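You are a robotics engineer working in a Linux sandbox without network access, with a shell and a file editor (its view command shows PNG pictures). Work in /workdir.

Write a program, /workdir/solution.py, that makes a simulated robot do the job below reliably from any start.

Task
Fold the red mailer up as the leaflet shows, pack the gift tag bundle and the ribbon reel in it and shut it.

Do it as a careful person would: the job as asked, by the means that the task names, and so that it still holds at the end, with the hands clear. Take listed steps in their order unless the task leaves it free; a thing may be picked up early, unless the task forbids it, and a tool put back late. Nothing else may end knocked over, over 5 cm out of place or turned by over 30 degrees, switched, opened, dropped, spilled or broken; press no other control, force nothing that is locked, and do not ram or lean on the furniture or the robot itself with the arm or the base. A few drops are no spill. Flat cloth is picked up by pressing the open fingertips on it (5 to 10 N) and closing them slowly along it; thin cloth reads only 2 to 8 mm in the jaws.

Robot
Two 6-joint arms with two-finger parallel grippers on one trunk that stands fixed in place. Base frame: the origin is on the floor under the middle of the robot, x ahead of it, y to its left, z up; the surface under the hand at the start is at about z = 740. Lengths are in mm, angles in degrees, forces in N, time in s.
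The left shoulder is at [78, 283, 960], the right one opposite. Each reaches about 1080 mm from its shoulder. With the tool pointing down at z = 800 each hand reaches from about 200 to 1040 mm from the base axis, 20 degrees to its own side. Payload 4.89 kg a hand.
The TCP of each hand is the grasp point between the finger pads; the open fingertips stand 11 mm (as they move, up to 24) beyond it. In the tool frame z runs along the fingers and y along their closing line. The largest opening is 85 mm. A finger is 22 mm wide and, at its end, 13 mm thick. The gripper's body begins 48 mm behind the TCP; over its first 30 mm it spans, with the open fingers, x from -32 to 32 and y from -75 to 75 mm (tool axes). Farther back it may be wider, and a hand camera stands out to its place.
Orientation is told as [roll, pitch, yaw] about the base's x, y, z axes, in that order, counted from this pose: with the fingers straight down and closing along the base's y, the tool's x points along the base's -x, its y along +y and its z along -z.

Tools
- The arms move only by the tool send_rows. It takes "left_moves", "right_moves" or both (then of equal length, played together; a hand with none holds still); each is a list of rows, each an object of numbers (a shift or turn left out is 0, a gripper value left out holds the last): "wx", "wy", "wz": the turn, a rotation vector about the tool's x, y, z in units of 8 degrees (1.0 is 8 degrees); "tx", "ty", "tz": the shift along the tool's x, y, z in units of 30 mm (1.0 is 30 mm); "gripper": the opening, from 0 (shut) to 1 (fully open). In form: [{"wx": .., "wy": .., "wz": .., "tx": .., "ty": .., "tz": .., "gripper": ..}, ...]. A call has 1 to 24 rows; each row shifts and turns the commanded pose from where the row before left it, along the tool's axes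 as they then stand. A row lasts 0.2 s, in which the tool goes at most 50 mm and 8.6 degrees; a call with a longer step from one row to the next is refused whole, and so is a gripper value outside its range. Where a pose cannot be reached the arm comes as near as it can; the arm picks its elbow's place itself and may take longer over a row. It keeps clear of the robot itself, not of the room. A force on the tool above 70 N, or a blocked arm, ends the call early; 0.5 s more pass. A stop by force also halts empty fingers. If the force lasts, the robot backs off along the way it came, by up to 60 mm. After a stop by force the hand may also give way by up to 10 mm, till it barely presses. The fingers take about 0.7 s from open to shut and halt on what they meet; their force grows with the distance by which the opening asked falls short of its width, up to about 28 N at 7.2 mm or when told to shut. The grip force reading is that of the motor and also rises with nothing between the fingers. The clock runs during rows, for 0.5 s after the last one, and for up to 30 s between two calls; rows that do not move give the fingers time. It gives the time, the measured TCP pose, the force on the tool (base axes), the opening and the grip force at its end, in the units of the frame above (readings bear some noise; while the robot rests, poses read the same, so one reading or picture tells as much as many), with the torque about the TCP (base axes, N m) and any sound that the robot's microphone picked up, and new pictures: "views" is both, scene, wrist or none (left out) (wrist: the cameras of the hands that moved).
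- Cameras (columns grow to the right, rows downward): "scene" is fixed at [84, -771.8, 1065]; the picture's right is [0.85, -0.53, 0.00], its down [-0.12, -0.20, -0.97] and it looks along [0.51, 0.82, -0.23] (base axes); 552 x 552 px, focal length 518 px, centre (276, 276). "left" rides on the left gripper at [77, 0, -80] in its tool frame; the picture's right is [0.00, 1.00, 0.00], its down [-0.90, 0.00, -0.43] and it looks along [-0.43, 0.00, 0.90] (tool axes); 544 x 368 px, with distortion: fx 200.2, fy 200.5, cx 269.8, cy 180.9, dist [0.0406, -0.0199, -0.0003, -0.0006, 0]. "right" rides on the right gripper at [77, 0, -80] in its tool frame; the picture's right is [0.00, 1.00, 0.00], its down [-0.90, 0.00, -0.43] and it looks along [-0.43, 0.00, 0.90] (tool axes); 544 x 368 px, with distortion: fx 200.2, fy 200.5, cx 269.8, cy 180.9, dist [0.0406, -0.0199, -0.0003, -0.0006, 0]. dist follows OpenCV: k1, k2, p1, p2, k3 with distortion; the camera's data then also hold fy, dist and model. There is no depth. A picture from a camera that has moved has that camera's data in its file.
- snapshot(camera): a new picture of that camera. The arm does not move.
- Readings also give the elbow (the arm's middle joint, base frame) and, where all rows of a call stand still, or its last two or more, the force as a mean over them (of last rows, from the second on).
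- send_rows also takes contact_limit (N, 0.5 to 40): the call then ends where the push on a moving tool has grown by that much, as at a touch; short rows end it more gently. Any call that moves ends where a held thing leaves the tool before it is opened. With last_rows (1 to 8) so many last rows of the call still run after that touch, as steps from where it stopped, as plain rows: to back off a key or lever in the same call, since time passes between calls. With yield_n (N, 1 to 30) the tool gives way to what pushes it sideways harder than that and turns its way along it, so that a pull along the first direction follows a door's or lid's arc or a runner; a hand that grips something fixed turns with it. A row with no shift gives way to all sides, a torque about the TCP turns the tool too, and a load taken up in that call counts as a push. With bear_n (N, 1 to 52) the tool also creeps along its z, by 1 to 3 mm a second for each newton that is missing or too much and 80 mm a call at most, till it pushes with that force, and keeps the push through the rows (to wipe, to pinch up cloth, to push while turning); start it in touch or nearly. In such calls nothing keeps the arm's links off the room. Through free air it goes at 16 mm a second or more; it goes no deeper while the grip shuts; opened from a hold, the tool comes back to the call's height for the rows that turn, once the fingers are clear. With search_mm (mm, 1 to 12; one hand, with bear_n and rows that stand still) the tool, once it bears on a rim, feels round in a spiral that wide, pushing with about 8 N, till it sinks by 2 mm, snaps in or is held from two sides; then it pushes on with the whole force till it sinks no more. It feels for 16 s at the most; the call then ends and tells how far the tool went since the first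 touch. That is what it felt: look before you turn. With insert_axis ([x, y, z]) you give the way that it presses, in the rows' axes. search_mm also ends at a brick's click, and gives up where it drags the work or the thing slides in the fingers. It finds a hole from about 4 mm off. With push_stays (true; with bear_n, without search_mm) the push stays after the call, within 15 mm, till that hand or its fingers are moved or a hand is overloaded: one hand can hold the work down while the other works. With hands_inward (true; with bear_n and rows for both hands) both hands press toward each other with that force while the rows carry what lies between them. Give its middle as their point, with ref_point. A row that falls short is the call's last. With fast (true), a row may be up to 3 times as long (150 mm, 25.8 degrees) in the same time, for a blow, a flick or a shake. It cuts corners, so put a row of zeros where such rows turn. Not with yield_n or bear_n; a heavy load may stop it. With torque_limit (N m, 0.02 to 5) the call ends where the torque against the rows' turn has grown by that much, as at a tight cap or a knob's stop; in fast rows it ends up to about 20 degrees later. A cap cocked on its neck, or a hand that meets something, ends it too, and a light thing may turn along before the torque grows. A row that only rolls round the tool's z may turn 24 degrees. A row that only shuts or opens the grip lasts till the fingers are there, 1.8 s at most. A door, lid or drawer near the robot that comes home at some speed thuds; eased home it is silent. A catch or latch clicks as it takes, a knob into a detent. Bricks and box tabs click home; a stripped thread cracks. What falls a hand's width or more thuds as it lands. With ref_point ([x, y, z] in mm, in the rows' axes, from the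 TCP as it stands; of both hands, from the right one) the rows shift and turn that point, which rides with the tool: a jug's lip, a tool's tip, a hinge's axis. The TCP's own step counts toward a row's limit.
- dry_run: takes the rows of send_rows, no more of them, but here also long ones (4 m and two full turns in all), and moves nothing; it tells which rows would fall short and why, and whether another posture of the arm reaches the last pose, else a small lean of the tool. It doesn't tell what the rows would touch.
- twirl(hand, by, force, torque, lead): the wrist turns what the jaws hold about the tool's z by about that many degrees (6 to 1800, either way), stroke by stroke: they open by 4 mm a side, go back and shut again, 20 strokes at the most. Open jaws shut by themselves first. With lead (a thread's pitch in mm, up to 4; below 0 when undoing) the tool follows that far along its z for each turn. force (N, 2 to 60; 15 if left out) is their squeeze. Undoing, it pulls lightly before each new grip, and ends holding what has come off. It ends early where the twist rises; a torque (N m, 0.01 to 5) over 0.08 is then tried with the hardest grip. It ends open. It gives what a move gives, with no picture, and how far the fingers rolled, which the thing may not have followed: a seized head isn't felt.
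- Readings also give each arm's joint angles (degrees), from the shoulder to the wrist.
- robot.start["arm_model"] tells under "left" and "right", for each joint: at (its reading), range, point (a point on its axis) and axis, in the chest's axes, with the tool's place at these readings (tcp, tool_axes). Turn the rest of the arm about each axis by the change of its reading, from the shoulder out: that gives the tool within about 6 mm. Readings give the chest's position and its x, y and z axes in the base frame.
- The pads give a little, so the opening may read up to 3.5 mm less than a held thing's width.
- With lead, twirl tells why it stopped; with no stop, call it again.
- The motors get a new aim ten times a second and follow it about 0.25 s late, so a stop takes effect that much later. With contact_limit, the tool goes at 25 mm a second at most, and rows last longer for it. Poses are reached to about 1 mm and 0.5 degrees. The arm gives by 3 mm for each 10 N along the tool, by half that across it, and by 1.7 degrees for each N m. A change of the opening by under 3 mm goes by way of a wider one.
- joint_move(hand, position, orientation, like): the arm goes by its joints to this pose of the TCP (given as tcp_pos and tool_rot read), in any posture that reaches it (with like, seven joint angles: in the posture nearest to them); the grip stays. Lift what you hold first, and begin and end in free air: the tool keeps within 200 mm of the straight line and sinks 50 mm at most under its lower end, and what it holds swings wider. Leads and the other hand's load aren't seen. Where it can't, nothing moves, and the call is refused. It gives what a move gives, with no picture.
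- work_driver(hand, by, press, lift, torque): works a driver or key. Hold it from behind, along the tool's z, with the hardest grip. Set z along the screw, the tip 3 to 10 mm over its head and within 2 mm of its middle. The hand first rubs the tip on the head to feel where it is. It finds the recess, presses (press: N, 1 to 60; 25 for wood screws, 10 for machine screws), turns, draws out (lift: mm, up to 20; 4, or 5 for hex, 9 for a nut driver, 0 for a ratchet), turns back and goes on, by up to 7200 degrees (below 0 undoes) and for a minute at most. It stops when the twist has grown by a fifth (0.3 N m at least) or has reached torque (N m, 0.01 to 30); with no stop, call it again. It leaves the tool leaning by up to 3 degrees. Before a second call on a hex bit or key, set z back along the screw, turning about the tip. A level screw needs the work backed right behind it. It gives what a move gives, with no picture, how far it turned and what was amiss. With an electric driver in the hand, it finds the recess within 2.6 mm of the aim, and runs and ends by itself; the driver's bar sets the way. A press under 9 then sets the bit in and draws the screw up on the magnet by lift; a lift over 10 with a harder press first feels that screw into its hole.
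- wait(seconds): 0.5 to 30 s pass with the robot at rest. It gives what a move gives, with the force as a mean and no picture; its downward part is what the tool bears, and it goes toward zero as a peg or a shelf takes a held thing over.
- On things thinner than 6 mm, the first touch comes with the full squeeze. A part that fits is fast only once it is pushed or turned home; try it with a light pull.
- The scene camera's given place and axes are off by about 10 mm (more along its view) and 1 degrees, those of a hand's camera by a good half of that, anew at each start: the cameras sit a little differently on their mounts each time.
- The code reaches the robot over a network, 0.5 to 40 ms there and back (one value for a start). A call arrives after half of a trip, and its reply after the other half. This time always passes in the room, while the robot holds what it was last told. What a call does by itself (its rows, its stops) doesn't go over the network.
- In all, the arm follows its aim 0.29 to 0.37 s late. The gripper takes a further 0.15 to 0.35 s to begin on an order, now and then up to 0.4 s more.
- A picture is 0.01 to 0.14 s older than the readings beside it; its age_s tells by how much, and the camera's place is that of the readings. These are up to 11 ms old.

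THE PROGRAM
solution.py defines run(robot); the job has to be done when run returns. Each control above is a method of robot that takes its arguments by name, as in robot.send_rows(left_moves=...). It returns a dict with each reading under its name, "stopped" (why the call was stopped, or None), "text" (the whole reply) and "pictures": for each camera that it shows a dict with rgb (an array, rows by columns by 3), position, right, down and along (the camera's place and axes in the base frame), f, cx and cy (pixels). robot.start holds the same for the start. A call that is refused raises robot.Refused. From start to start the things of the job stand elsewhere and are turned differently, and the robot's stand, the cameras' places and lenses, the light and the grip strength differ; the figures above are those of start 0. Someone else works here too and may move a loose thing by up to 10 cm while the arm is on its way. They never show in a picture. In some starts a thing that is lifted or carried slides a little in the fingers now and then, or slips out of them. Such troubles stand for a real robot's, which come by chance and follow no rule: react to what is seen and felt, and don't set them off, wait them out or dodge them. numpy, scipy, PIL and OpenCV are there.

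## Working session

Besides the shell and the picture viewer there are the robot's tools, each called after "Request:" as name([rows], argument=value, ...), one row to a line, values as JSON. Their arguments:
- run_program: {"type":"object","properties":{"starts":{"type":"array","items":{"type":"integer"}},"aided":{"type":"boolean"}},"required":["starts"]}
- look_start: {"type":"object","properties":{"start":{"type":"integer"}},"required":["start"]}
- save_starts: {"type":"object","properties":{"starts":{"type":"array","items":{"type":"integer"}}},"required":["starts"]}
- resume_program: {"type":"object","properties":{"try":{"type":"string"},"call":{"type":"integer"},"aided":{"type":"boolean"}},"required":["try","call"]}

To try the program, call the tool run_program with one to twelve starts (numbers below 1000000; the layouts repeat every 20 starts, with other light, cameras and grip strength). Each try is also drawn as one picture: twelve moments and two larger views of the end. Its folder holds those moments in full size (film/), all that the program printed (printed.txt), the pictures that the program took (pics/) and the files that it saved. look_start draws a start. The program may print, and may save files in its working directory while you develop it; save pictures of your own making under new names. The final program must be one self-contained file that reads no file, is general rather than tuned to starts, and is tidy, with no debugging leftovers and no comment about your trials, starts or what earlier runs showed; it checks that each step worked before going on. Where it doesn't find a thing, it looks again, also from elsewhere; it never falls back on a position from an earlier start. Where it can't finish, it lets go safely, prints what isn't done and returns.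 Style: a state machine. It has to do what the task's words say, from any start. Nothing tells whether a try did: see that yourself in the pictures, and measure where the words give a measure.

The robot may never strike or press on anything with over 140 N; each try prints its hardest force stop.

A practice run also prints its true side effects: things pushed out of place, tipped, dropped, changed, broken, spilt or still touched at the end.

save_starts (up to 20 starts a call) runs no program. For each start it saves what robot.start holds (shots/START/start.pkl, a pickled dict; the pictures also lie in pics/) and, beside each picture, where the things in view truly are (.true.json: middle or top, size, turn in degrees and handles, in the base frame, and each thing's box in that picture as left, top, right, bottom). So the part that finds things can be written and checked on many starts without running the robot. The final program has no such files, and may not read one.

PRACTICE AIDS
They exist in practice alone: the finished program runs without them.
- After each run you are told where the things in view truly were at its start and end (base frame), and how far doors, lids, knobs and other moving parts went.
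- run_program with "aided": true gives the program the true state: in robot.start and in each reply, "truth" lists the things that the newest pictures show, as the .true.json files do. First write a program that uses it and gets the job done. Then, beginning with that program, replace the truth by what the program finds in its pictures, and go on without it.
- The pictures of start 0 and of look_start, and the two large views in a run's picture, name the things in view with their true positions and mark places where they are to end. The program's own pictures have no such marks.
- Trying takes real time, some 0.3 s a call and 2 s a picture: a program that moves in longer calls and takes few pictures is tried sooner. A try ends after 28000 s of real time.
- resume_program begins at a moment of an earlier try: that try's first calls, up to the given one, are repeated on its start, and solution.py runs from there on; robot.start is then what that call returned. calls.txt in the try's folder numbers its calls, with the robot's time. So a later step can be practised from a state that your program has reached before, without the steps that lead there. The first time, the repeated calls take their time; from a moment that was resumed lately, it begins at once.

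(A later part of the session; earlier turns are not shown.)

```bash
cd /workdir; cat src/c_rig.py; sed -n 1,420p src/d_job.py
```

```text
# ------------------------------------------------------------------------------------------------ moving
Pose = namedtuple("Pose", "position axes opening")
DOWN = np.diag([-1.0, 1, -1])
WIDEST = 85.0
GIVE = vec(0.15, 0.15, 0.3)  # mm for each newton, along the tool's axes
PAD_X, PAD_Y = 11.0, 6.5  # half the width of a pad, and its thickness


def tip_length(opening):
    """How far the fingertips stand beyond the TCP."""
    return float(np.interp(opening, [0, 20, 42.5, 60, 75, 85], [24.3, 24.3, 22.5, 19.3, 15, 11]))


def hand_pose(frame, point, camera=-90, lean=0, toward=0, opening=0, offset=(0, 0)):
    """The pose with the fingertips at `point` of `frame`.

    The hand's camera stands out along the heading `camera`; then the hand leans by `lean` to the heading `toward`.
    `offset` (tool x, y) picks a point of the tips' plane other than its middle."""
    axes = frame.axes @ turn((-sin(toward), cos(toward), 0), lean) @ turn("z", camera + 180) @ DOWN
    return Pose(frame.to_world(point) - axes @ vec(*offset, tip_length(opening)), axes, opening)


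def clasp(mailer, panel, point, origin, camera, opening=0):
    """The pose with the fingers astride `panel` and, once shut, their tips at its `point`.

    They come from the heading `origin`, and the camera is to the left (1) or right (-1) of that heading.
    Point and heading are those of the flat blank."""
    R, t = mailer.frames()[panel]
    x, z = camera * vec(-sin(origin), cos(origin), 0), -vec(cos(origin), sin(origin), 0)
    axes = R @ np.array([x, np.cross(z, x), z]).T
    return Pose(R @ vec(*point, CARD / 2) + t - axes[:, 2] * tip_length(0), axes, opening)


def backed(pose, distance, opening=None):
    return shifted(pose, -distance * pose.axes[:, 2], opening)


def shifted(pose, shift, opening=None):
    return Pose(pose.position + shift, pose.axes, pose.opening if opening is None else opening)


def raised(pose, height, opening=None):
    return shifted(pose, vec(0, 0, height), opening)


def tip_of(pose):
    return pose.position + pose.axes[:, 2] * tip_length(pose.opening)


class Arms:
    """Both arms. Turns paths of poses into the rows that the robot takes, and keeps track of what was ordered."""

    def __init__(self, robot):
        self.robot, self.reading = robot, robot.start
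        self.aim, self.sounds = {}, ""
        self.pressing = {}  # hand -> the force with which it keeps pressing down
        self.laden = None  # the hand that carries an item
        for hand in HANDS:
            self.aim[hand] = self.pose(hand)._replace(opening=min(WIDEST, max(0.0, self.opening(hand))))

    def opening(self, hand):
        return self.reading[f"{hand}_opening"]

    def force(self, hand):
        return vec(*self.reading.get(f"{hand}_mean force", self.reading[f"{hand}_force"]))

    def pose(self, hand):
        axes = Rotation.from_euler("xyz", self.reading[f"{hand}_tool_rot"], degrees=True).as_matrix() @ DOWN
        return Pose(vec(*self.reading[f"{hand}_tcp_pos"]), axes, self.opening(hand))

    def tip(self, hand):
        return tip_of(self.pose(hand))

    def sync(self, hand):
        """Takes the order that the hand follows from where it is and how far its load bends it."""
        position, axes, _ = self.pose(hand)
        force = self.force(hand)
        if np.linalg.norm(force) > 3:
            position = position - axes @ (GIVE * (force @ axes))
        self.aim[hand] = Pose(position, axes, self.aim[hand].opening)

    def plan(self, paths, step, spin):
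        """The hands' poses row by row, beginning with their present ones."""
        paths = {hand: [path] if isinstance(path, Pose) else list(path) for hand, path in paths.items()}
        poses = {hand: [self.aim[hand]] for hand in paths}
        for i in range(max(map(len, paths.values()))):
            legs = {hand: (poses[hand][-1], path[min(i, len(path) - 1)]) for hand, path in paths.items()}
            turns = {hand: Rotation.from_matrix(a.axes.T @ b.axes).as_rotvec() for hand, (a, b) in legs.items()}
            count = max(max(np.linalg.norm(b.position - a.position) / step,
                            np.degrees(np.linalg.norm(turns[hand])) / spin, 1) for hand, (a, b) in legs.items())
            for share in np.linspace(0, 1, int(np.ceil(count - 1e-6)) + 1)[1:]:
                for hand, (a, b) in legs.items():
                    poses[hand].append(Pose(a.position + share * (b.position - a.position),
                                            a.axes @ cv2.Rodrigues(share * turns[hand])[0], b.opening))
        return poses

    def move(self, paths, step=45, spin=8, hold=0, **options):
        """Leads each hand of `paths` (hand -> poses) through its poses; returns why it was stopped, if it was."""
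        poses = {hand: path + path[-1:] * hold for hand, path in self.plan(paths, step, spin).items()}
        total = len(next(iter(poses.values()))) - 1
        for first in range(0, total, 24):
            parts = {hand: path[first:first + 25] for hand, path in poses.items()}
            rows = {f"{hand}_moves": list(map(self.row, part, part[1:])) for hand, part in parts.items()}
            self.reading = self.robot.send_rows(**rows, **options)
            stopped = self.reading["stopped"] or "".join(re.findall(r".*out of reach.*", self.reading["text"]))
            self.sounds += " ".join(re.findall(r"heard: .*", self.reading["text"]))
            row = re.search(r"row (\d+)", stopped or "")
            done = min(first + (int(row[1]) if row else 24), total)
            for hand, path in poses.items():
                self.aim[hand] = path[done]
                if stopped or "bear_n" in options:
                    self.sync(hand)
            if stopped and "left the tool" in stopped and not self.laden:
                for hand in self.pressing.keys() - poses.keys():
                    self.press_again(hand)
                return self.move({hand: path[done:] for hand, path in poses.items()}, step, spin, **options)
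            if stopped:
                return stopped
        return None

    @staticmethod
    def row(a, b):
        shift = (b.position - a.position) @ a.axes / 30
        spin = Rotation.from_matrix(a.axes.T @ b.axes).as_rotvec(degrees=True) / 8
        row = {key: round(float(value), 6) for key, value in zip(("tx", "ty", "tz", "wx", "wy", "wz"), (*shift, *spin))}
        if b.opening != a.opening:
            row["gripper"] = float(np.clip(b.opening / WIDEST, 0, 1))
        return row

    def go(self, paths, **options):
        """A move that nothing should stop."""
        stopped = self.move(paths, **options)
        if stopped:
            raise Trouble(f"the arm was stopped: {stopped}")

    def settle(self, hand):
        """Makes up for what the hand's measured pose lacks of the ordered one."""
        goal = self.aim[hand]
        self.sync(hand)
        self.go({hand: goal}, hold=2)

    def feel(self, hand, shift, limit=2.5, step=1.2):
        """Creeps by `shift` and tells whether the hand touched something on the way."""
        return bool(self.move({hand: shifted(self.aim[hand], shift)}, step=step, contact_limit=limit))

    def press(self, hand, force):
        """Presses straight down with `force` and keeps doing so."""
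        axis = [float(a) for a in vec(0, 0, -1) @ self.aim[hand].axes]
        self.pressing[hand] = force
        self.go({hand: self.aim[hand]}, hold=5, bear_n=force, push_stays=True, insert_axis=axis)

    def press_again(self, hand):
        """Takes up a push that has lapsed."""
        height = self.tip(hand)[2]
        self.press(hand, self.pressing[hand])
        if self.tip(hand)[2] < height - 15:
            raise Trouble("the fingers have slipped off what they held down")

    def ease_off(self, hand):
        """Ends the push of `press`."""
        if self.pressing.pop(hand, None):
            self.sync(hand)
            self.go({hand: raised(self.pose(hand), 12, self.aim[hand].opening)}, step=8, hold=2)
            self.sync(hand)

    def grip(self, hand, opening):
        self.go({hand: self.aim[hand]._replace(opening=opening)})

    def wait(self, seconds):
        self.reading = self.robot.wait(seconds=seconds)

    def picture(self, hand):
        return self.robot.snapshot(camera=hand)["pictures"][hand]


# ------------------------------------------------------------------------------------------------ getting about
WALL = LID_Y - WALL_Y
HIGHEST = TABLE_Z + 245  # fingertips at this height pass over the mailer however it is folded


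def heading(hand, degrees):
    """A heading that is given for the right side, mirrored for the left."""
    return degrees if hand == "right" else 180 - degrees


def twist(pose):
    """The heading of the hand's camera in the base frame, 0 to 360: the wrist cannot pass through 0."""
    quaternion = Rotation.from_matrix(pose.axes @ DOWN).as_quat()
    return (np.degrees(2 * np.arctan2(quaternion[2], quaternion[3])) + 180) % 360


def halfway(a, b):
    upright = turn("z", (twist(a) + twist(b)) / 2 + 180) @ DOWN
    half = Rotation.from_matrix(a.axes.T @ b.axes).as_rotvec() / 2
    axes = upright if abs(twist(a) - twist(b)) > 120 else a.axes @ cv2.Rodrigues(half)[0]
    return Pose((a.position + b.position) / 2, axes, b.opening)


def reach(hand, points):
    """How far places on the table are from the axis of a hand's arm."""
    return np.linalg.norm(points[..., :2] - (60, -420 * SIDE[hand]), axis=-1)


def distance(a, b):
    return np.linalg.norm(a.origin - b.origin)


class Workplace:
    """What is known about the table and the things on it, and the ways to look at them and move among them."""

    def __init__(self, robot):
        self.arms = Arms(robot)
        self.mounts = {hand: np.zeros(6) for hand in HANDS}
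        self.mailer = self.table = None
        self.items = dict.fromkeys(ITEMS)  # name -> the frame in which it lies, or None while that is not known
        self.packed = set()
        self.doubted = []  # the creases that may have changed since they were last seen

    def at(self, point, **options):
        return hand_pose(self.mailer, point, **options)

    def work_spot(self):
        return bench(np.clip(self.table.back - 295, self.table.edge + 50, self.table.edge + 120), 0)

    def ceiling(self):
        return max(outline[:, 2].max() for outline in self.mailer.outlines().values()) + 35

    def travel(self, goals, ceiling=None):
        """Leads each hand through the free air above the mailer to its goal, or along its list of them."""
        paths, ceiling = {}, ceiling or self.ceiling()
        for hand, goal in goals.items():
            self.arms.ease_off(hand)
            goal = [goal] if isinstance(goal, Pose) else goal
            up, over = (raised(pose, max(0, ceiling - tip_of(pose)[2])) for pose in (self.arms.aim[hand], goal[0]))
            paths[hand] = [up, halfway(up, over), over, *goal]
        self.arms.go(paths, hold=2)
        for hand in goals:
            self.arms.sync(hand)

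    def stand_aside(self, hand):
        self.travel({hand: hand_pose(self.work_spot(), (330 * SIDE[hand], 0, 180), opening=WIDEST)})

    def views(self, hands=HANDS):
        return [View(hand, self.arms.picture(hand), self.mounts[hand]) for hand in hands]

    def overview(self, places=((490, 190), (620, 170))):
        """Pictures of the whole table from high up."""
        views = []
        for x, y in places:
            self.travel({hand: hand_pose(bench(x, 0), (y * s, 0, 330), lean=8, toward=90, opening=WIDEST)
                         for hand, s in SIDE.items()}, HIGHEST)
            views += self.views()
        return views

    def locate(self, views, creases=()):
        """Brings the mailer's pose and the angles of `creases` up to date; returns how far it had moved."""
        found = search_mailer(views, self.mailer, creases)
        found = fit_mailer(views, found, {"x": 8, "y": 8, "yaw": 3, **dict.fromkeys(creases, 15)})[0]
        if red_share(views, found) < 0.8 or stray_share(views, found) > 0.2:
            raise Trouble("the mailer does not look as it should")
        moved, self.mailer = distance(found, self.mailer) + 1.5 * abs(wrap(found["yaw"] - self.mailer["yaw"])), found
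        return moved

    def confirm(self, creases=()):
        """Makes sure, from where the hands are, that the mailer is still about where they are heading."""
        if self.locate(self.views(), creases) > 22:
            raise Trouble("the mailer has been moved")

    def approach(self, hand, pose, back):
        """Brings a hand to a pose on the mailer, with a last look from `back` mm short of it."""
        before = self.mailer
        self.travel({hand: backed(pose, back)})
        self.confirm()
        pose = Pose(self.mailer.to_world(before.to_local(pose.position)), self.mailer.axes @ before.axes.T @ pose.axes, pose.opening)
        self.arms.go({hand: [backed(pose, back), pose]}, step=20, hold=2)

    def expect(self, angles):
        self.mailer = self.mailer.but(angles)
        self.doubted += [name for name in angles if name not in self.doubted]

    def inspect(self):
        """Looks at the mailer from two opposite corners and measures the creases that are in doubt."""
        frame, height = bench(*self.mailer.origin[:2]), max(130, self.ceiling() - TABLE_Z)
        self.travel({hand: hand_pose(frame, (x, y, height), way, 10, way, WIDEST)
                     for hand, x, y, way in (("left", -120, 90, 155), ("right", 125, 0, -50))})
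        self.locate(self.views(), self.doubted)
        self.doubted = []

    def survey(self):
        """Finds the flat blank, calibrates the cameras on it, and maps the table."""
        wide = self.overview()
        blank = find_blank(wide) or find_blank(wide + self.overview(((420, 330), (680, 330))))
        if not blank:
            raise Trouble("the flat mailer was not found")
        frame, close = bench(*blank.to_world((0, 50, 0))[:2]), []
        for x, y, camera, lean in ((125, -10, -90, 10), (110, -20, -10, 0)):
            self.arms.go({hand: hand_pose(frame, (x * s, y, 160), heading(hand, camera), lean, 90, WIDEST)
                          for hand, s in SIDE.items()}, hold=2)
            close += self.views()
        mounts = {hand: np.zeros(6) for hand in HANDS}
        blank, agreeing = fit_mailer(wide + close, blank, {"x": 20, "y": 20, "yaw": 5}, mounts, (20, 14, 10, 7, 5, 4, 3, 3))
        if min(red_share([view], blank) for view in close) < 0.8 or agreeing < 1200:
            raise Trouble("the mailer did not lie still")
        self.mounts, self.mailer = mounts, blank
        self.map_table(wide)

    def map_table(self, views):
        self.items = {name: find_item(views, name) or self.items[name] for name in ITEMS}
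        footprints = [footprint(name, frame) for name, frame in self.items.items() if frame]
        self.table = Table(views, [*self.mailer.outlines().values(), *footprints])

    def look_around(self, places=((490, 190), (620, 170))):
        """Finds the mailer and the items anew."""
        views = self.overview(places)
        try:
            self.locate(views, self.doubted)
        except Trouble:
            self.expect({name: self.mailer[name] for name in ("lid", "flap", "back", "front", "left wing", "right wing")})
            self.locate(views, self.doubted)
        for name in ITEMS.keys() - self.packed:
            self.items[name] = find_item(views, name) or self.items[name]

    def seek(self, name):
        for places in (((490, 190), (620, 170)), ((420, 330), (680, 330)), ((430, 110), (560, 420))):
            self.look_around(places)
            if self.items[name]:
                return
        raise Trouble(f"the {ITEMS[name].title} was not found")

    def let_go(self, hand, opening=35, back=50):
        self.arms.grip(hand, opening)
        self.arms.go({hand: backed(self.arms.aim[hand], back)})

    def withdraw(self):
        """Lets go of whatever is held, setting an item down first, and lifts both hands clear."""
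        arms = self.arms
        for hand in HANDS:
            arms.sync(hand)
            if arms.laden == hand and arms.opening(hand) > arms.aim[hand].opening + 4:
                arms.feel(hand, vec(0, 0, TABLE_Z + 2 - arms.tip(hand)[2]), limit=3, step=4)
            arms.ease_off(hand)
            if arms.opening(hand) > 0.8:
                arms.move({hand: arms.aim[hand]._replace(opening=min(WIDEST, arms.opening(hand) + 16))}, hold=5)
        arms.laden = None
        for hand in HANDS:
            if arms.tip(hand)[2] < HIGHEST - 10:
                clear = backed(arms.aim[hand], 60)
                arms.move({hand: [clear, raised(clear, max(0, HIGHEST - tip_of(clear)[2]))]}, step=25)


# ------------------------------------------------------------------------------------------------ the two items
WORKING_ROOM = polygon((-228, -120), (228, -120), (228, 110), (170, 260), (-130, 260), (-228, 110))
BY_THE_FRONT_WALL = polygon((-175, -115), (175, -115), (175, 0), (-175, 0))  # too near it for the open hand
ASIDE = 212  # a hand this far to the side of the box's middle is clear of the lid's wings
REEL_PLACE, BUNDLE_PLACE = vec(43, 21), vec(-13, 2)  # in the box, where the lid's wings pass them


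def nearer_hand(frame):
    return "left" if frame["y"] > 0 else "right"


def grasp(frame, name, spare=0):
    """The hand on an item that lies in the middle of `frame`, with its length along Y."""
    item = ITEMS[name]
    pose = hand_pose(frame, (0, item.hold, 4 + PAD_X * sin(item.lean)), lean=item.lean, toward=-90, opening=item.width)
    return pose._replace(opening=item.width + spare)


class Packer(Workplace):
    """Moves the items out of the way, and later into the box."""

    def freed(self):
        """The mailer once it has been drawn out from under the leaflet, if it lies there."""
        foot = self.table.snag(self.mailer)
        if not foot:
            return self.mailer
        depth = max(foot.to_local(outline)[:, 1].max() for outline in self.mailer.outlines().values())
        x, y, _ = self.mailer.origin - (depth + 30) * foot.axes[:, 1]
        return self.mailer.but({"x": x, "y": y})

    def route(self):
        """The mailer's way to the work spot, which keeps it clear of the leaflet."""
        start, goal = self.freed(), self.work_spot()
        route = [start]
        for share in np.linspace(0, 1, 13):
            x, y, _ = start.origin + share * (goal.origin - start.origin)
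            stage = start.but({"x": x, "y": y, "yaw": FACING + (1 - share) * wrap(start["yaw"] - FACING)})
            beyond = max(outline[:, 0].max() for outline in stage.outlines().values()) + 20 - self.table.back
            route.append(stage.but({"x": x - max(0, beyond)}))
        return route

    def clearance(self, to_the_end=True):
        """How far each cell of the table is from the room that the mailer and the fingers need for folding.

        Unless `to_the_end`, only the steps count that get the mailer free of the leaflet."""
        stages = [self.mailer, *(stage.but({"front": 86}) for stage in self.route()[:None if to_the_end else 1])]
        zones = [outline for stage in stages for outline in stage.outlines().values()]
        if to_the_end:
            zones.append(self.work_spot().to_world(WORKING_ROOM))
        if self.snagged():
            zones.append(stages[1].to_world(BY_THE_FRONT_WALL))
        if self.mailer["front"] < 62:
            zones.append(self.mailer.to_world(polygon((-60, -135), (60, -135), (60, 0), (-60, 0))))
        return self.table.ground.depth(self.table.ground.mask(zones) == 0)

    def snagged(self):
        return self.mailer["back"] < 30 and bool(self.table.snag(self.mailer))

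    def in_the_way(self, name):
        covered = self.table.ground.mask([footprint(name, self.items[name])]) > 0
        return self.clearance(not self.snagged())[covered].min(initial=99) < 14

    def parking(self, hand, name):
        """The nearest place on the mat where an item is out of the way and the hand can get at it."""
        ground, radius, clearance = self.table.ground, ITEMS[name].length / 2, self.clearance()
        others = [footprint(other, frame) for other, frame in self.items.items() if frame and other != name]
        x, y, _ = np.moveaxis(ground.points, -1, 0)
        cost = np.linalg.norm(ground.points - self.items[name].origin, axis=-1) + 1e5 * ((x > 850) | (y * SIDE[hand] > 0))
        for room, wanted, weight in ((clearance, radius + 20, 300), (clearance, radius + 28, 20),
                                     (self.table.room, radius, 100), (self.table.room, radius + 40, 4),
                                     (reach(hand, ground.points), 375 if ITEMS[name].lean else 335, 100),
                                     (ground.depth(ground.mask(others) == 0), radius + 60, 30)):
            cost += weight * np.maximum(0, wanted - room)
        return bench(*ground.points[np.unravel_index(cost.argmin(), cost.shape)][:2])

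    def clear_away(self, name):
        hand = nearer_hand(self.items[name])
        spot = self.parking(hand, name)
        self.pick(hand, name)
        self.carry(hand, name, [grasp(spot, name)], self.ceiling())
        self.set_down(hand, name, grasp(spot, name))
        self.items[name] = self.sight(hand, name, spot)

    def sight(self, hand, name, spot):
        """Looks down on an item that should be at `spot`, and returns where it is."""
        self.travel({hand: hand_pose(spot, (0, 50, 110), opening=WIDEST)})
        found = find_item(self.views([hand]), name, (spot.origin[:2], 140), 1.5)
        if not found:
            self.items[name] = None
            raise Trouble(f"the {ITEMS[name].title} is not where it was")
        return found

    def around(self, hand, name):
        """The open hand around an item. Close to the arm's foot, it leans sideways rather than toward that."""
        frame = self.items[name]
        if ITEMS[name].lean and reach(hand, frame.origin) < 375:
            frame = frame.but({"yaw": FACING - 125 * SIDE[hand]})
        return grasp(frame, name, 26)

    def pick(self, hand, name):
        """Takes an item from the table."""
        item, arms = ITEMS[name], self.arms
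        self.stand_aside(OTHER[hand])
        self.items[name] = self.sight(hand, name, self.items[name])
        for _ in range(3):
            if self.beside_box(name):
                raise Trouble(f"the {item.title} lies too near the box")
            pose = self.around(hand, name)
            arms.go({hand: [raised(pose, 90), raised(pose, 32)]}, hold=2)
            found = find_item(self.views([hand]), name, (self.items[name].origin[:2], 70), 1.5)
            settled = found and distance(found, self.items[name]) < 6
            self.items[name] = found or self.sight(hand, name, self.items[name])
            if settled:
                break
        if arms.move({hand: self.around(hand, name)}, step=5, contact_limit=6):
            raise Trouble(f"a finger landed on something beside the {item.title}")
        arms.grip(hand, item.width - 10)
        self.check_hold(hand, name)
        arms.laden, self.items[name] = hand, None

    def carry(self, hand, name, goals, height):
        """Carries the item, with the fingertips at `height`, to over each of the poses `goals`."""
        opening = self.arms.aim[hand].opening
        self.travel({hand: [raised(goal, height - tip_of(goal)[2], opening) for goal in goals]}, height)
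        self.check_hold(hand, name)

    def check_hold(self, hand, name):
        if abs(self.arms.opening(hand) - ITEMS[name].width) > 5:
            raise Trouble(f"the {ITEMS[name].title} is not between the fingers")

    def check_level(self, hand, name):
        """Makes sure that the item has not swung down in the fingers: its far end must hide what lies beyond it."""
        item, frame, pose = ITEMS[name], bench(0, 0), self.arms.pose(hand)
        held = grasp(frame, name)
        end = frame.to_world([(x, item.length / 2 - 18, item.height) for x in range(-12, 13, 3)])
        view, = self.views([hand])
        rgb, _ = view.colours_at(pose.position + (end - held.position) @ held.axes @ pose.axes.T)
        if (is_mat(rgb) | is_red(rgb)).mean() > 0.5:
            raise Trouble(f"the {item.title} has slid in the fingers")

    def set_down(self, hand, name, goal):
        """Lowers the item to the pose `goal`, or till it rests, and leaves it there."""
        arms = self.arms
        arms.move({hand: raised(goal, -3, arms.aim[hand].opening)}, step=3, contact_limit=3)
        self.check_hold(hand, name)
        if arms.tip(hand)[2] > tip_of(goal)[2] + 25:
            arms.go({hand: raised(arms.aim[hand], 25)})
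            raise Trouble(f"the {ITEMS[name].title} met something on its way down")
        arms.laden = None
        arms.go({hand: arms.aim[hand]._replace(opening=ITEMS[name].width + 6)}, hold=3)
        arms.go({hand: raised(arms.aim[hand], 80)}, step=25)

    def side_of(self, name):
        return "right" if self.mailer.to_local(self.items[name].origin)[0] > 0 else "left"

    def in_box(self, name):
        frame = self.items[name]
        return bool(frame) and all(np.abs(self.mailer.to_local(frame.origin)[:2]) < (SIDE_X - 15, WALL_Y - 10))

    def beside_box(self, name):
        """Whether an item lies so near the standing box that the open hand would meet a wall or a wing."""
        x, y, _ = self.mailer.to_local(self.items[name].origin)
        return self.mailer["back"] > 65 and abs(x) < ASIDE - 15 and -140 < y < 200 and not self.in_box(name)

    def look_in_box(self, hand, name):
        self.travel({hand: self.at((0, 40, HIGHEST - TABLE_Z), opening=WIDEST)})
        views = self.views()
        self.locate(views)
        self.items[name] = find_item([views[HANDS.index(hand)]], name, (self.mailer.origin[:2], 120), 1.5)
        if not self.in_box(name):
            raise Trouble(f"the {ITEMS[name].title} is not in the box")

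    def push_reel(self):
        """Pushes the reel into the right rear corner, while the right hand keeps the box from sliding along."""
        start = self.mailer.to_local(self.items["reel"].origin)[:2]
        stops = [self.at((SIDE_X + gap, -4, 25), lean=50, toward=0, offset=(0, PAD_Y)) for gap in (75, 2.5)]
        self.travel({"right": stops})
        way = (REEL_PLACE - start) / np.linalg.norm(REEL_PLACE - start)
        behind = ITEMS["reel"].width / 2 + 12 * abs(way[0]) + 6 * abs(way[1])
        first, last = np.clip(start - (behind + 5) * way, (-42, -32), (44, 24)), REEL_PLACE - (behind - 1) * way
        path = [self.at((*point, z), lean=15, toward=np.interp(point[0], (-35, 0), (-55, -110)))
                for point, z in ((first, 30), (first, 7), (last, 7), (last - 7 * way, 7), (last - 7 * way, 90))]
        self.travel({"left": path[0]})
        if self.arms.move({"left": path[1]}, step=5, contact_limit=5):
            raise Trouble("there is no room behind the reel")
        self.arms.go({"left": path[2:]}, step=12)
        self.arms.go({"right": stops[0]})

    def put_in(self, hand, name):
        """Brings an item in over a side wall, ahead of the lid and its wings, or back out if something is amiss."""
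        def over(x, y):
            return grasp(Mailer(*self.mailer.to_world((x, y, CARD)), self.mailer["yaw"]), name)

        self.pick(hand, name)
        x, y = (3, REEL_PLACE[1]) if name == "reel" else BUNDLE_PLACE
        self.locate(self.views([OTHER[hand]]))
        way = [over(ASIDE * SIDE[hand], -10), over(x, -10), over(x, y)]
        self.carry(hand, name, way[:1], TABLE_Z + WALL + 22)
        self.check_level(hand, name)
        self.carry(hand, name, way[1:], TABLE_Z + WALL + 22)
        try:
            self.check_level(hand, name)
            self.locate(self.views())
            self.carry(hand, name, [over(x, y)], TABLE_Z + WALL + 18)
            self.set_down(hand, name, over(x, y))
        except Trouble:
            self.carry(hand, name, way[1::-1], TABLE_Z + WALL + 62)
            raise

    def pack(self, name):
        hand = self.side_of(name)
        if self.in_box(name):
            self.stand_aside(OTHER[hand])
        else:
            self.put_in(hand, name)
        self.look_in_box(hand, name)
        for _ in range(2):
            if name == "reel" and np.abs(self.mailer.to_local(self.items[name].origin)[:2] - REEL_PLACE).max() > 6:
                self.stand_aside("left")
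                self.push_reel()
                self.look_in_box("left", name)
        self.packed.add(name)


# ------------------------------------------------------------------------------------------------ folding
def pushing(frame, y, z):
    """The shut fingers upright, their flat facing the +Y of `frame` and its lower edge at (`y`, `z`)."""
    return hand_pose(frame, (0, y, z), offset=(-PAD_X, 0))


OVER_THE_TOP = (0, 35), (15, 32), (27, 26), (34, 23)  # the way on which `pushing` folds an upright wall far over


class Folder(Packer):
    """Folds the mailer's creases. Card springs back, so each is folded well past its right angle and held there."""

    def __init__(self, robot):
        super().__init__(robot)
        self.swept, self.locked = set(), set()  # the ears and the side walls that were felt to go home
        self.lid_pressed = False

    def crease(self, x, y, turned):
        """A frame at a point of the flat blank, turned so that the panel to be folded lies along its -Y."""
```

```bash
cd /workdir; sed -n 420,900p src/d_job.py
```

```text
        """A frame at a point of the flat blank, turned so that the panel to be folded lies along its -Y."""
        return Mailer(*self.mailer.to_world((x, y, 0)), self.mailer["yaw"] + turned)

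    def pry(self, hand, frame, length, bite):
        """Lifts the flat panel along the -Y of `frame` by pressing on its edge and swinging that up; tells if it came."""
        arms = self.arms

        def at(radius, angle, floor=0):
            return pushing(frame, -radius * cos(angle), radius * sin(angle) + floor)

        arms.go({hand: at(length + 5, 0, 22)}, hold=1)
        arms.feel(hand, vec(0, 0, -28), step=2)
        floor = frame.to_local(arms.tip(hand))[2] + 0.6
        if abs(floor) > 5:
            raise Trouble("the table was not felt beside the card")
        for depth in (2, 4, 6):
            arms.go({hand: at(length - depth, 0, floor)}, step=3, hold=2)
            push = -arms.force(hand) @ frame.axes[:, 1]
            if push > 3:
                break
        else:
            raise Trouble("the card's edge was not felt")
        edge = -frame.to_local(arms.tip(hand))[1] - PAD_X + 0.1 * push
        arms.go({hand: at(edge + 4, 0, floor)}, hold=2)
        arms.sync(hand)
        path = [at(edge, 0, floor), *(at(edge - bite, angle, floor) for angle in (0, 0, 0, 3, 8, 14, 20, 27, 34, 40))]
        arms.go({hand: path}, hold=1)
        held = np.linalg.norm(arms.force(hand)) > 1.5
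        arms.go({hand: [at(edge + 6, 28), at(edge + 6, 15)]})
        return held

    def raise_panel(self, hand, frame, length, angle, then):
        """Raises a panel that stands at `angle` by its edge, and goes on through the points `then`."""
        if angle < 9 and not any(self.pry(hand, frame, length, bite) for bite in (3, 4.5, 4)):
            raise Trouble("the card's edge keeps slipping off the fingers")
        path = [pushing(frame, -(length - 0.5) * cos(a), max(3, length * sin(a) - 16)) for a in np.linspace(8, 65, 10)]
        path = [pushing(frame, -length - 5, 3), *path, *(pushing(frame, y, z) for y, z in then)]
        self.arms.go({hand: path}, step=10)

    def pinch(self, hand, pose, back=50):
        """Brings the open fingers astride a panel and shuts them on it."""
        self.approach(hand, pose, back)
        self.shut_on_card(hand)

    def shut_on_card(self, hand):
        self.arms.grip(hand, 0)
        if not 0.7 < self.arms.opening(hand) < 5:
            raise Trouble("the card is not between the fingers")

    def fold_front(self):
        m = self.mailer
        worker = "left" if sin(m["yaw"] - 90) > 0 else "right"
        holder = OTHER[worker]
        side = "right" if m.to_local(vec(60, -420 * SIDE[holder], TABLE_Z))[0] > 0 else "left"
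        s, way = SIDE[side], heading(side, 45)
        self.travel({holder: self.at((35 * s, 42, 5), camera=way, lean=30, toward=way, offset=(PAD_X, 0)),
                     worker: pushing(self.crease(-20 * s, -WALL_Y, 0), -WALL - 5, 45)})
        self.arms.press(holder, 30)
        self.confirm()
        self.expect({"front": m["front"]})
        frame = self.crease(-20 * s, -WALL_Y, 0)
        self.raise_panel(worker, frame, WALL, m["front"], OVER_THE_TOP)
        self.expect({"front": 80})
        self.arms.wait(1 if self.snagged() else 12)
        self.arms.go({worker: [pushing(frame, 15, 38), pushing(frame, -25, 45)]}, step=15)
        if not self.snagged():
            self.inspect()

    def free_mailer(self):
        """Draws the mailer, with a steady pull, out from under the leaflet, which the other hand keeps in its place."""
        arms, m, foot = self.arms, self.mailer.but({"front": 86}), self.table.snag(self.mailer)
        keeper = "left" if 2 * foot["y"] > m["y"] else "right"
        puller, way = OTHER[keeper], -foot.axes[:, 1]
        s = 1 if m.to_local(vec(60, -420 * SIDE[puller], TABLE_Z))[0] > 0 else -1
        stop = hand_pose(foot, (0, -2, 11), lean=20, toward=heading(keeper, 0), offset=(-PAD_X, 0))
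        self.travel({keeper: [raised(stop, 35), stop]})
        self.expect({"front": self.mailer["front"]})
        self.pinch(puller, min((clasp(m, "front", (10 * s, -WALL_Y - 7), -90 + 20 * s, camera, 35) for camera in (1, -1)),
                               key=lambda pose: abs(twist(pose) - 180)))
        goal = arms.tip(puller) @ way + distance(self.freed(), self.mailer)
        self.mailer = self.freed()
        for _ in range(120):
            pull, left = -arms.force(puller) @ way, goal - arms.tip(puller) @ way
            if left < 1 or arms.opening(puller) > 25:
                break
            stride = np.clip(0.4 * (42 - pull), -2, 12)
            arms.go({puller: shifted(arms.aim[puller], stride * way)}, step=4, hold=2 if pull < 35 else 15)
        arms.sync(puller)
        arms.go({puller: arms.pose(puller)._replace(opening=0)}, step=4)
        self.let_go(puller)
        views = self.overview()
        self.locate(views, self.doubted)
        self.map_table(views)

    def astray(self):
        m, spot = self.mailer, self.work_spot()
        return distance(m, spot) > 30 or m["x"] < spot["x"] - 18 or abs(wrap(m["yaw"] - FACING)) > 10

    def place(self):
        """Slides the mailer by its front wall to the work spot, where it faces the robot."""
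        route = self.route()
        hand = "left" if self.mailer.to_world((0, -WALL_Y, 0))[1] > 0 else "right"
        camera = 1 if wrap(self.mailer["yaw"] - FACING) < 0 else -1
        path = [clasp(stage.but({"front": 86}), "front", (0, -WALL_Y - 24), -90, camera) for stage in route]
        self.stand_aside(OTHER[hand])
        self.pinch(hand, path[0]._replace(opening=40))
        self.arms.go({hand: path}, step=20, spin=5)
        self.mailer = route[-1]
        self.let_go(hand, 40)
        self.inspect()

    def raise_wing(self):
        """Raises the right wing a little, as a handle by which to lift the lid."""
        length = WING_EDGE_X - WING_X
        self.travel({"left": self.at((-10, 165, 5), camera=180, lean=15, toward=180, offset=(PAD_X, 0)),
                     "right": pushing(self.crease(WING_X, 168, 90), -length - 5, 45)})
        self.arms.press("left", 30)
        self.confirm()
        angle = self.mailer["right wing"]
        self.expect({"right wing": 28})
        self.raise_panel("right", self.crease(WING_X, 168, 90), length, angle, ((-35, 18), (-45, 8), (-55, 8)))
        self.inspect()

    def behind_lid(self, x, radius, angle):
        """The right hand reaching in from the side, with the flat of its fingers on the outside of the lid."""
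        point = (x, WALL_Y + radius * cos(angle), radius * sin(angle))
        return self.at(point, camera=180 + min(angle, 90), lean=57, toward=0, offset=(PAD_X, 0))

    def lift_lid(self):
        """Lifts the lid and the back wall by the wing, far enough for the fingers to get under them."""
        def by_wing(angle, radius=31, opening=0):
            mailer = self.mailer.but({"back": angle, "lid": 0, "right wing": 52})
            return clasp(mailer, "right wing", (WING_X + radius, 163), 22, -1, opening)

        self.travel({"right": by_wing(0, 75, 46)})
        self.confirm()
        self.arms.go({"right": by_wing(0, opening=46)}, step=15, hold=2)
        self.shut_on_card("right")
        self.expect({"back": 40, "right wing": 22})
        self.arms.go({"right": [by_wing(angle) for angle in (*range(0, 81, 5), 80, 80, *range(75, 39, -5))]})
        self.arms.grip("right", 30)
        self.arms.go({"right": [by_wing(40, 75, 30), self.behind_lid(150, 105, 22)]})

    def fold_back(self):
        """Folds the back wall, with the lid on it, and then sets the front wall's crease harder."""
        self.travel({"left": self.at((-170, 0, 5), camera=180, lean=15, toward=180, opening=60, offset=(PAD_X, 0))})
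        self.arms.press("left", 30)
        if self.mailer["back"] < 30:
            self.lift_lid()
        else:
            self.travel({"right": self.behind_lid(150, 105, 22)})
        self.expect({"back": 87, "lid": 2})
        path = [self.behind_lid(66, np.interp(angle, (60, 100), (105, 78)), angle) for angle in (*range(22, 140, 10), 146)]
        self.arms.go({"right": path}, step=12)
        self.arms.wait(25)
        path = [self.behind_lid(66, 78, angle) for angle in (125, 105, 85, 65)] + [self.behind_lid(160, 78, 65)]
        self.arms.go({"right": path}, step=20)
        self.expect({"front": 86})
        frame = self.crease(15, -WALL_Y, 0)
        self.travel({"right": pushing(frame, -35, 35)})
        self.arms.go({"right": [pushing(frame, y, z) for y, z in OVER_THE_TOP]}, step=10)
        self.arms.wait(20)
        self.arms.go({"right": [pushing(frame, 15, 38), pushing(frame, -25, 45)]}, step=15)
        self.inspect()

    def hold_front(self, hand):
        """Takes the front wall near the hand's own end, which keeps both it and the mailer in place."""
        s = SIDE[hand]
        self.pinch(hand, clasp(self.mailer.but({"front": 86}), "front", (40 * s, -WALL_Y - 30), -90 + 28 * s, s, 35))

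    def sweep(self, hand, behind, aside, ahead):
        """Folds an upright panel inward. `behind` gives the hand's pose behind it for each angle."""
        start = shifted(behind(0), self.mailer.axes @ vec(0, ahead, 0))
        self.travel({hand: [shifted(start, self.mailer.axes @ vec(aside * SIDE[hand], 0, 10)), start]})
        if self.arms.move({hand: [behind(angle) for angle in range(0, 161, 10)]}, step=10, contact_limit=10):
            self.arms.go({hand: shifted(self.arms.aim[hand], self.mailer.axes @ vec(15 * SIDE[hand], 0, 0))}, step=8)
            raise Trouble("the panel caught on something")
        self.arms.wait(6)
        path = [behind(angle) for angle in (140, 115, 90, 70)]
        self.arms.go({hand: [*path, backed(path[-1], 60)]}, step=20)

    def behind_ear(self, hand, end, angle):
        """The shut fingers behind an ear that is folded by `angle`, leaning so that only their tips touch it."""
        def over(angles, values):
            return np.interp(angle, angles, values)

        radius, gap = 33 if end == "front" else over((40, 100), (33, 28)), 13.5
        x = SIDE[hand] * (EAR_X + radius * cos(angle) + gap * sin(angle))
        y = WALL_Y - radius * sin(angle) + gap * cos(angle)
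        if end == "front":
            return self.at((x, -y, 31), lean=19, toward=heading(hand, -15))
        way = heading(hand, -min(angle, 90))
        return self.at((x, y, over((20, 60), (12, 19))), camera=way, lean=over((40, 100), (42, 26)), toward=way)

    def stands_in(self, ear):
        return ear in self.swept and self.mailer[ear] > 65

    def fold_ears(self, hand):
        self.hold_front(OTHER[hand])
        for end, aside, ahead in (("back", 40, 22), ("front", 0, -18)):
            ear = f"{hand} {end} ear"
            if not self.stands_in(ear):
                self.expect({ear: 45})
                self.sweep(hand, partial(self.behind_ear, hand, end), aside, ahead)
                self.expect({ear: 88})
                self.swept.add(ear)
        self.let_go(OTHER[hand])
        self.expect({"front": 85, "back": 83})
        self.inspect()

    def crease_inner(self, hand):
        """Folds the inner wall right over onto the outer one, after which it stands about upright."""
        s, hinge = SIDE[hand], (TOP_X + INNER_X) / 2
        length, angle = EDGE_X - hinge, self.mailer[f"{hand} inner"]
        self.travel({hand: pushing(self.crease(s * hinge, -30, 90 * s), -length - 5, 45)})
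        self.confirm()
        frame = self.crease(s * hinge, -30, 90 * s)
        self.expect({f"{hand} inner": 88})
        self.raise_panel(hand, frame, length, angle, (*OVER_THE_TOP[:3], (34, 19), *[(38, 7)] * 9))
        self.arms.go({hand: [pushing(frame, y, z) for y, z in ((15, 32), (-20, 45), (-30, 75))]}, step=20)

    def lift_outer(self, hand):
        """Lifts the outer wall by the inner one, far enough for a finger to get under it."""
        s = SIDE[hand]

        def by_inner(angle, opening=0):
            mailer = self.mailer.but({f"{hand} outer": angle, f"{hand} top": 5, f"{hand} inner": 90 - 0.45 * angle})
            return clasp(mailer, f"{hand} inner", (s * (INNER_X + 25), -12), heading(hand, 0), -s, opening)

        self.travel({hand: [backed(by_inner(0, 36), 50), by_inner(0, 36)]}, self.passage(hand))
        self.shut_on_card(hand)
        self.expect({f"{hand} outer": 28, f"{hand} inner": 80})
        self.arms.go({hand: [by_inner(angle) for angle in (*range(5, 61, 5), *range(50, 24, -5))]})
        self.let_go(hand, 30, 45)

    def passage(self, hand):
        """How high a hand has to go on its way to its side wall: not at all if it is beside that already."""
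        x, y, z = self.mailer.to_local(self.arms.tip(hand))
        return TABLE_Z if SIDE[hand] * x > SIDE_X and z < 100 else self.ceiling()

    def astride(self, hand, x, z, lean, opening):
        """The fingers across a side wall, with the tip of the outer pad at (`x`, `z`)."""
        s = SIDE[hand]
        return self.at((s * x, -4, z), lean=lean, toward=heading(hand, 0), opening=opening, offset=(0, -s * opening / 2))

    def turn_side_in(self, hand):
        """Raises the outer wall with the outer pad, then brings the inner wall down with the other finger."""
        self.travel({hand: [self.astride(hand, 175, z, 38, WIDEST) for z in (70, 10)]}, self.passage(hand))
        self.expect({f"{hand} {panel}": 90 for panel in ("outer", "top", "inner")})
        path = [self.astride(hand, SIDE_X + 48 * cos(a) + sin(a), 48 * sin(a) - cos(a), 38, WIDEST) for a in range(20, 91, 10)]
        self.arms.go({hand: path}, step=10)
        self.arms.go({hand: [self.astride(hand, SIDE_X + 1, 48, 38, opening) for opening in (68, 51, 36)]}, step=4, hold=3)
        stages = (48, 20, 36), (48, 8, 36), (44, 0, 36), (36, 0, 32), (30, 0, 24), (27, 0, 17), (26, 0, 10)
        self.arms.go({hand: [self.astride(hand, SIDE_X + 1, *stage) for stage in stages]}, step=3, spin=5, hold=5)
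        if self.arms.opening(hand) > 35:
            raise Trouble("the inner wall has not come down")

    def click_tab(self, hand):
        """Presses on the wall's top with the palm, between loose fingers; tells whether its tab clicked home."""
        arms = self.arms

        def along(y, z, lean):
            return self.at((EAR_X * SIDE[hand], y, z), lean=lean, toward=-90, opening=10)

        arms.sounds = ""
        arms.go({hand: [along(-4, 26, 0), along(32, 26, 45), along(32, 21, 45)]}, spin=5, hold=2)
        arms.grip(OTHER[hand], 35)
        arms.go({hand: arms.aim[hand]._replace(opening=5)}, hold=6)
        for _ in range(15):
            push = arms.force(hand)[2]
            if "click" in arms.sounds or push > 58:
                break
            arms.go({hand: raised(arms.aim[hand], -5 if push < 12 else -2.5)}, step=2.5, hold=3)
        clicked, eased = "click" in arms.sounds, along(32, 20, 45)._replace(opening=5)
        arms.go({hand: eased}, step=5)
        arms.grip(hand, 26 if clicked else WIDEST)
        away = backed(arms.aim[hand], 70) if clicked else raised(arms.aim[hand], 90)
        arms.go({hand: away, OTHER[hand]: backed(arms.aim[OTHER[hand]], 50)})
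        return clicked

    def roll_side(self, hand):
        """Rolls a side wall over its two ears and locks it."""
        stood = self.mailer[f"{hand} outer"] > 80
        self.hold_front(OTHER[hand])
        if self.mailer[f"{hand} outer"] < 18:
            if self.mailer[f"{hand} top"] + self.mailer[f"{hand} inner"] < 70:
                self.crease_inner(hand)
            self.lift_outer(hand)
        self.turn_side_in(hand)
        clicked = self.click_tab(hand)
        self.expect({"back": 83})
        self.inspect()
        if self.mailer[f"{hand} outer"] > 80 and (clicked or stood):
            self.locked.add(hand)
            self.mailer = self.mailer.but({f"{hand} {panel}": 90 for panel in ("outer", "top", "inner")})

    def make_room(self, name):
        """Slides the box away from an item that lies close beside it."""
        hand = OTHER[self.side_of(name)]
        gap = abs(self.mailer.to_local(self.items[name].origin)[0])
        shift = SIDE[hand] * (ASIDE + 8 - gap) * self.mailer.axes[:, 0]
        self.hold_front(hand)
        self.arms.go({hand: shifted(self.arms.aim[hand], shift)}, step=15)
        self.mailer = self.mailer.but(dict(zip("xy", self.mailer.origin + shift)))
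        self.let_go(hand)
        self.inspect()

    def on_outside(self, panel, y, angles):
        """Where the middle of a panel's outside is at `y` of the flat blank, with its creases at `angles`."""
        R, t = self.mailer.but(angles).frames()[panel]
        return self.mailer.to_local(R @ vec(0, y, 0) + t)

    def behind_wing(self, hand, angle):
        """The shut fingers behind a wing that is folded by `angle`."""
        radius, gap = 32, 12.7
        shift = vec(SIDE[hand] * (WING_X + radius * cos(angle) + gap * sin(angle)), gap * cos(angle) - radius * sin(angle), 0)
        way = heading(hand, -min(angle, 90))
        return self.at(self.on_outside("lid", 170, {}) + shift, camera=way, lean=25, toward=way)

    def fold_wing(self, hand):
        holder = OTHER[hand]
        s = SIDE[holder]
        self.stand_aside(hand)
        self.pinch(holder, clasp(self.mailer, "lid", (38 * s, FLAP_Y - 12), 90 - 35 * s, s, 50), 70)
        self.expect({f"{hand} wing": 92})
        self.sweep(hand, partial(self.behind_wing, hand), 40, 15)
        self.let_go(holder, 40, 70)
        self.expect({"lid": self.mailer["lid"]})
        self.inspect()

    def hold_box(self, outward=4):
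        """Presses on the top of the left wall, with the fingertips far enough `outward` for the lid to pass them."""
        arms = self.arms
        pose = self.at((-SIDE_X - CARD / 2, 0, 63), camera=180, lean=25, toward=180, opening=55, offset=(-outward, 0))
        if "left" not in arms.pressing or abs((arms.tip("left") - tip_of(pose)) @ self.mailer.axes[:, 0]) > 3.5:
            self.approach("left", pose, 30)
            arms.settle("left")
            arms.press("left", 22)
        if self.mailer.to_local(arms.tip("left"))[2] < 45:
            raise Trouble("the box is not under the fingers")

    def crease_flap(self):
        """Creases the flap only a little past a right angle: the spring that is left in it keeps the lid shut."""
        def by_flap(lid, flap, opening=0):
            return clasp(self.mailer.but({"lid": lid, "flap": flap}), "flap", (0, FLAP_Y + 14), 90, -1, opening)

        self.hold_box(2)
        start, creased = (self.mailer["lid"], self.mailer["flap"]), (-28, 100)
        self.travel({"right": [backed(by_flap(*start, 50), 50), by_flap(*start, 50)]})
        self.expect({"lid": start[0], "flap": start[1]})
        self.shut_on_card("right")
        self.arms.go({"right": [by_flap(*angles) for angles in np.linspace(start, creased, 13)]}, spin=5)
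        self.arms.wait(4)
        if self.arms.force("left")[2] < 8:
            raise Trouble("the box has slipped from under the fingers")
        self.expect({"lid": -13, "flap": 56})
        self.arms.go({"right": [by_flap(*angles) for angles in np.linspace(creased, (-15, 55), 6)]}, spin=5)
        self.let_go("right", 30)
        self.arms.ease_off("left")

    def touching(self, panel, y, angles):
        """The hand upright, with the front edge of its fingertips on the outside of a panel."""
        return self.at(self.on_outside(panel, y, {"back": 89, **angles}) + (12, 0, 0), opening=24, offset=(PAD_X, 0))

    def lower_lid(self):
        self.hold_box()
        path = [self.touching("lid", FLAP_Y - 12, {"lid": angle}) for angle in (-42, *range(-10, 71, 10))]
        self.travel({"right": path[0]})
        self.expect({"back": 89, "lid": 40, "flap": self.mailer["flap"]})
        self.arms.go({"right": path}, step=12, hold=10)
        self.arms.go({"right": [*path[:3:-1], raised(path[3], 30)]}, step=15)
        self.confirm(["lid"])

    def tuck_flap(self):
        """With the open fingers across the flap's crease, bends the flap in with one and shuts the lid with the other."""
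        def across(panel, y, lid, flap, lean):
            point = self.on_outside(panel, y, {"back": 89, "lid": lid, "flap": flap})
            return self.at(point, camera=0, lean=lean, toward=-90, opening=38, offset=(0, 19 if panel == "flap" else -19))

        self.hold_box()
        path = [across("flap", FLAP_Y + 35, lid, flap, 35)
                for lid, flap in ((36, 56), (42, 72), (46, 86), (49, 100), (52, 110), (57, 113), (62, 111))]
        path += [across("lid", FLAP_Y - 28, lid, 90, lean) for lid, lean in ((66, 35), (72, 26), (79, 14), (87, 2))]
        self.travel({"right": raised(path[0], 25)})
        self.expect({"lid": 38, "flap": 60})
        self.arms.go({"right": path}, step=3, spin=3, hold=10)
        self.arms.go({"right": raised(path[-1], 110)}, step=15, hold=10)
        self.expect({"lid": 85, "flap": 92})
        self.confirm(["lid"])

    def press_lid(self):
        """Pushes the back wall upright, which brings the flap up to the front wall, and presses the lid down."""
        self.hold_box()
        behind, upright = (self.at((10, WALL_Y + gap, 46), opening=24, offset=(PAD_X, 0)) for gap in (22, 0))
        self.travel({"right": behind})
        self.expect({"back": 90, "lid": 90, "flap": 90})
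        self.arms.move({"right": upright}, step=3, hold=3, contact_limit=7)
        above, on = (self.at((10, -25, z), opening=36) for z in (110, 62))
        self.arms.go({"right": [behind, raised(behind, 65), above]}, step=20)
        self.arms.go({"right": on}, step=6, hold=2)
        self.arms.feel("right", vec(0, 0, -7), limit=6)
        self.arms.wait(20)
        self.arms.go({"right": above}, step=6, hold=2)
        self.arms.wait(5)
        self.lid_pressed = True
        self.inspect()


# ------------------------------------------------------------------------------------------------ the state machine
MOST_TRIES = 5


class Job(Folder):
    def next_state(self):
        """The first step, in the leaflet's order, that is still to do by what was last seen; None at the end."""
        m = self.mailer
        if not self.table:
            return "survey",
        for name, frame in self.items.items():
            if not frame:
                return "seek", name
            if len(self.locked) < 2 and self.in_the_way(name):
                return "clear_away", name
        if m["front"] < (72 if self.snagged() else 62):
            return "fold_front",
        if self.snagged():
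            return "free_mailer",
        closing = m["back"] + m["lid"]
        packing = len(self.locked) == 2 and len(self.packed) < 2
        if closing < 115 and m["flap"] < 42 and self.astray() and not packing:
            return "place",
        if m["back"] < 65:
            return ("raise_wing" if m["back"] < 30 and m["right wing"] < 16 else "fold_back"),
        for hand in ("right", "left"):
            if hand not in self.locked and not all(self.stands_in(f"{hand} {end} ear") for end in ("back", "front")):
                return "fold_ears", hand
        for hand in ("right", "left"):
            if hand not in self.locked:
                return "roll_side", hand
        for name in ITEMS:
            if name not in self.packed:
                return ("make_room" if self.beside_box(name) else "pack"), name
        for hand in ("right", "left"):
            if m[f"{hand} wing"] < 75:
                return "fold_wing", hand
        if closing < 115:
            return ("crease_flap" if m["flap"] < 42 else "lower_lid"),
        if closing < 150:
            return "tuck_flap",
        if closing < 171 or m["back"] < 87.5 or not self.lid_pressed:
            return "press_lid",
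        return None

    def step(self, name, *arguments):
        getattr(self, name)(*arguments)

    def recover(self):
        self.withdraw()
        if self.table:
            self.look_around()
            self.inspect()


def run(robot):
    job, tries = Job(robot), Counter()
    state = job.next_state()
    while state and tries[state] < MOST_TRIES:
        tries[state] += 1
        try:
            job.step(*state)
            state = job.next_state()
        except (Trouble, robot.Refused) as trouble:
            print(f"{' '.join(state)}: {trouble}")
            state = ("recover",) if state != ("recover",) else state
        tries[("recover",)] *= state == ("recover",)
    job.withdraw()
    print(f"Not done: {' '.join(job.next_state() or state)} and the steps after it." if state else "The mailer is packed and shut.")
```

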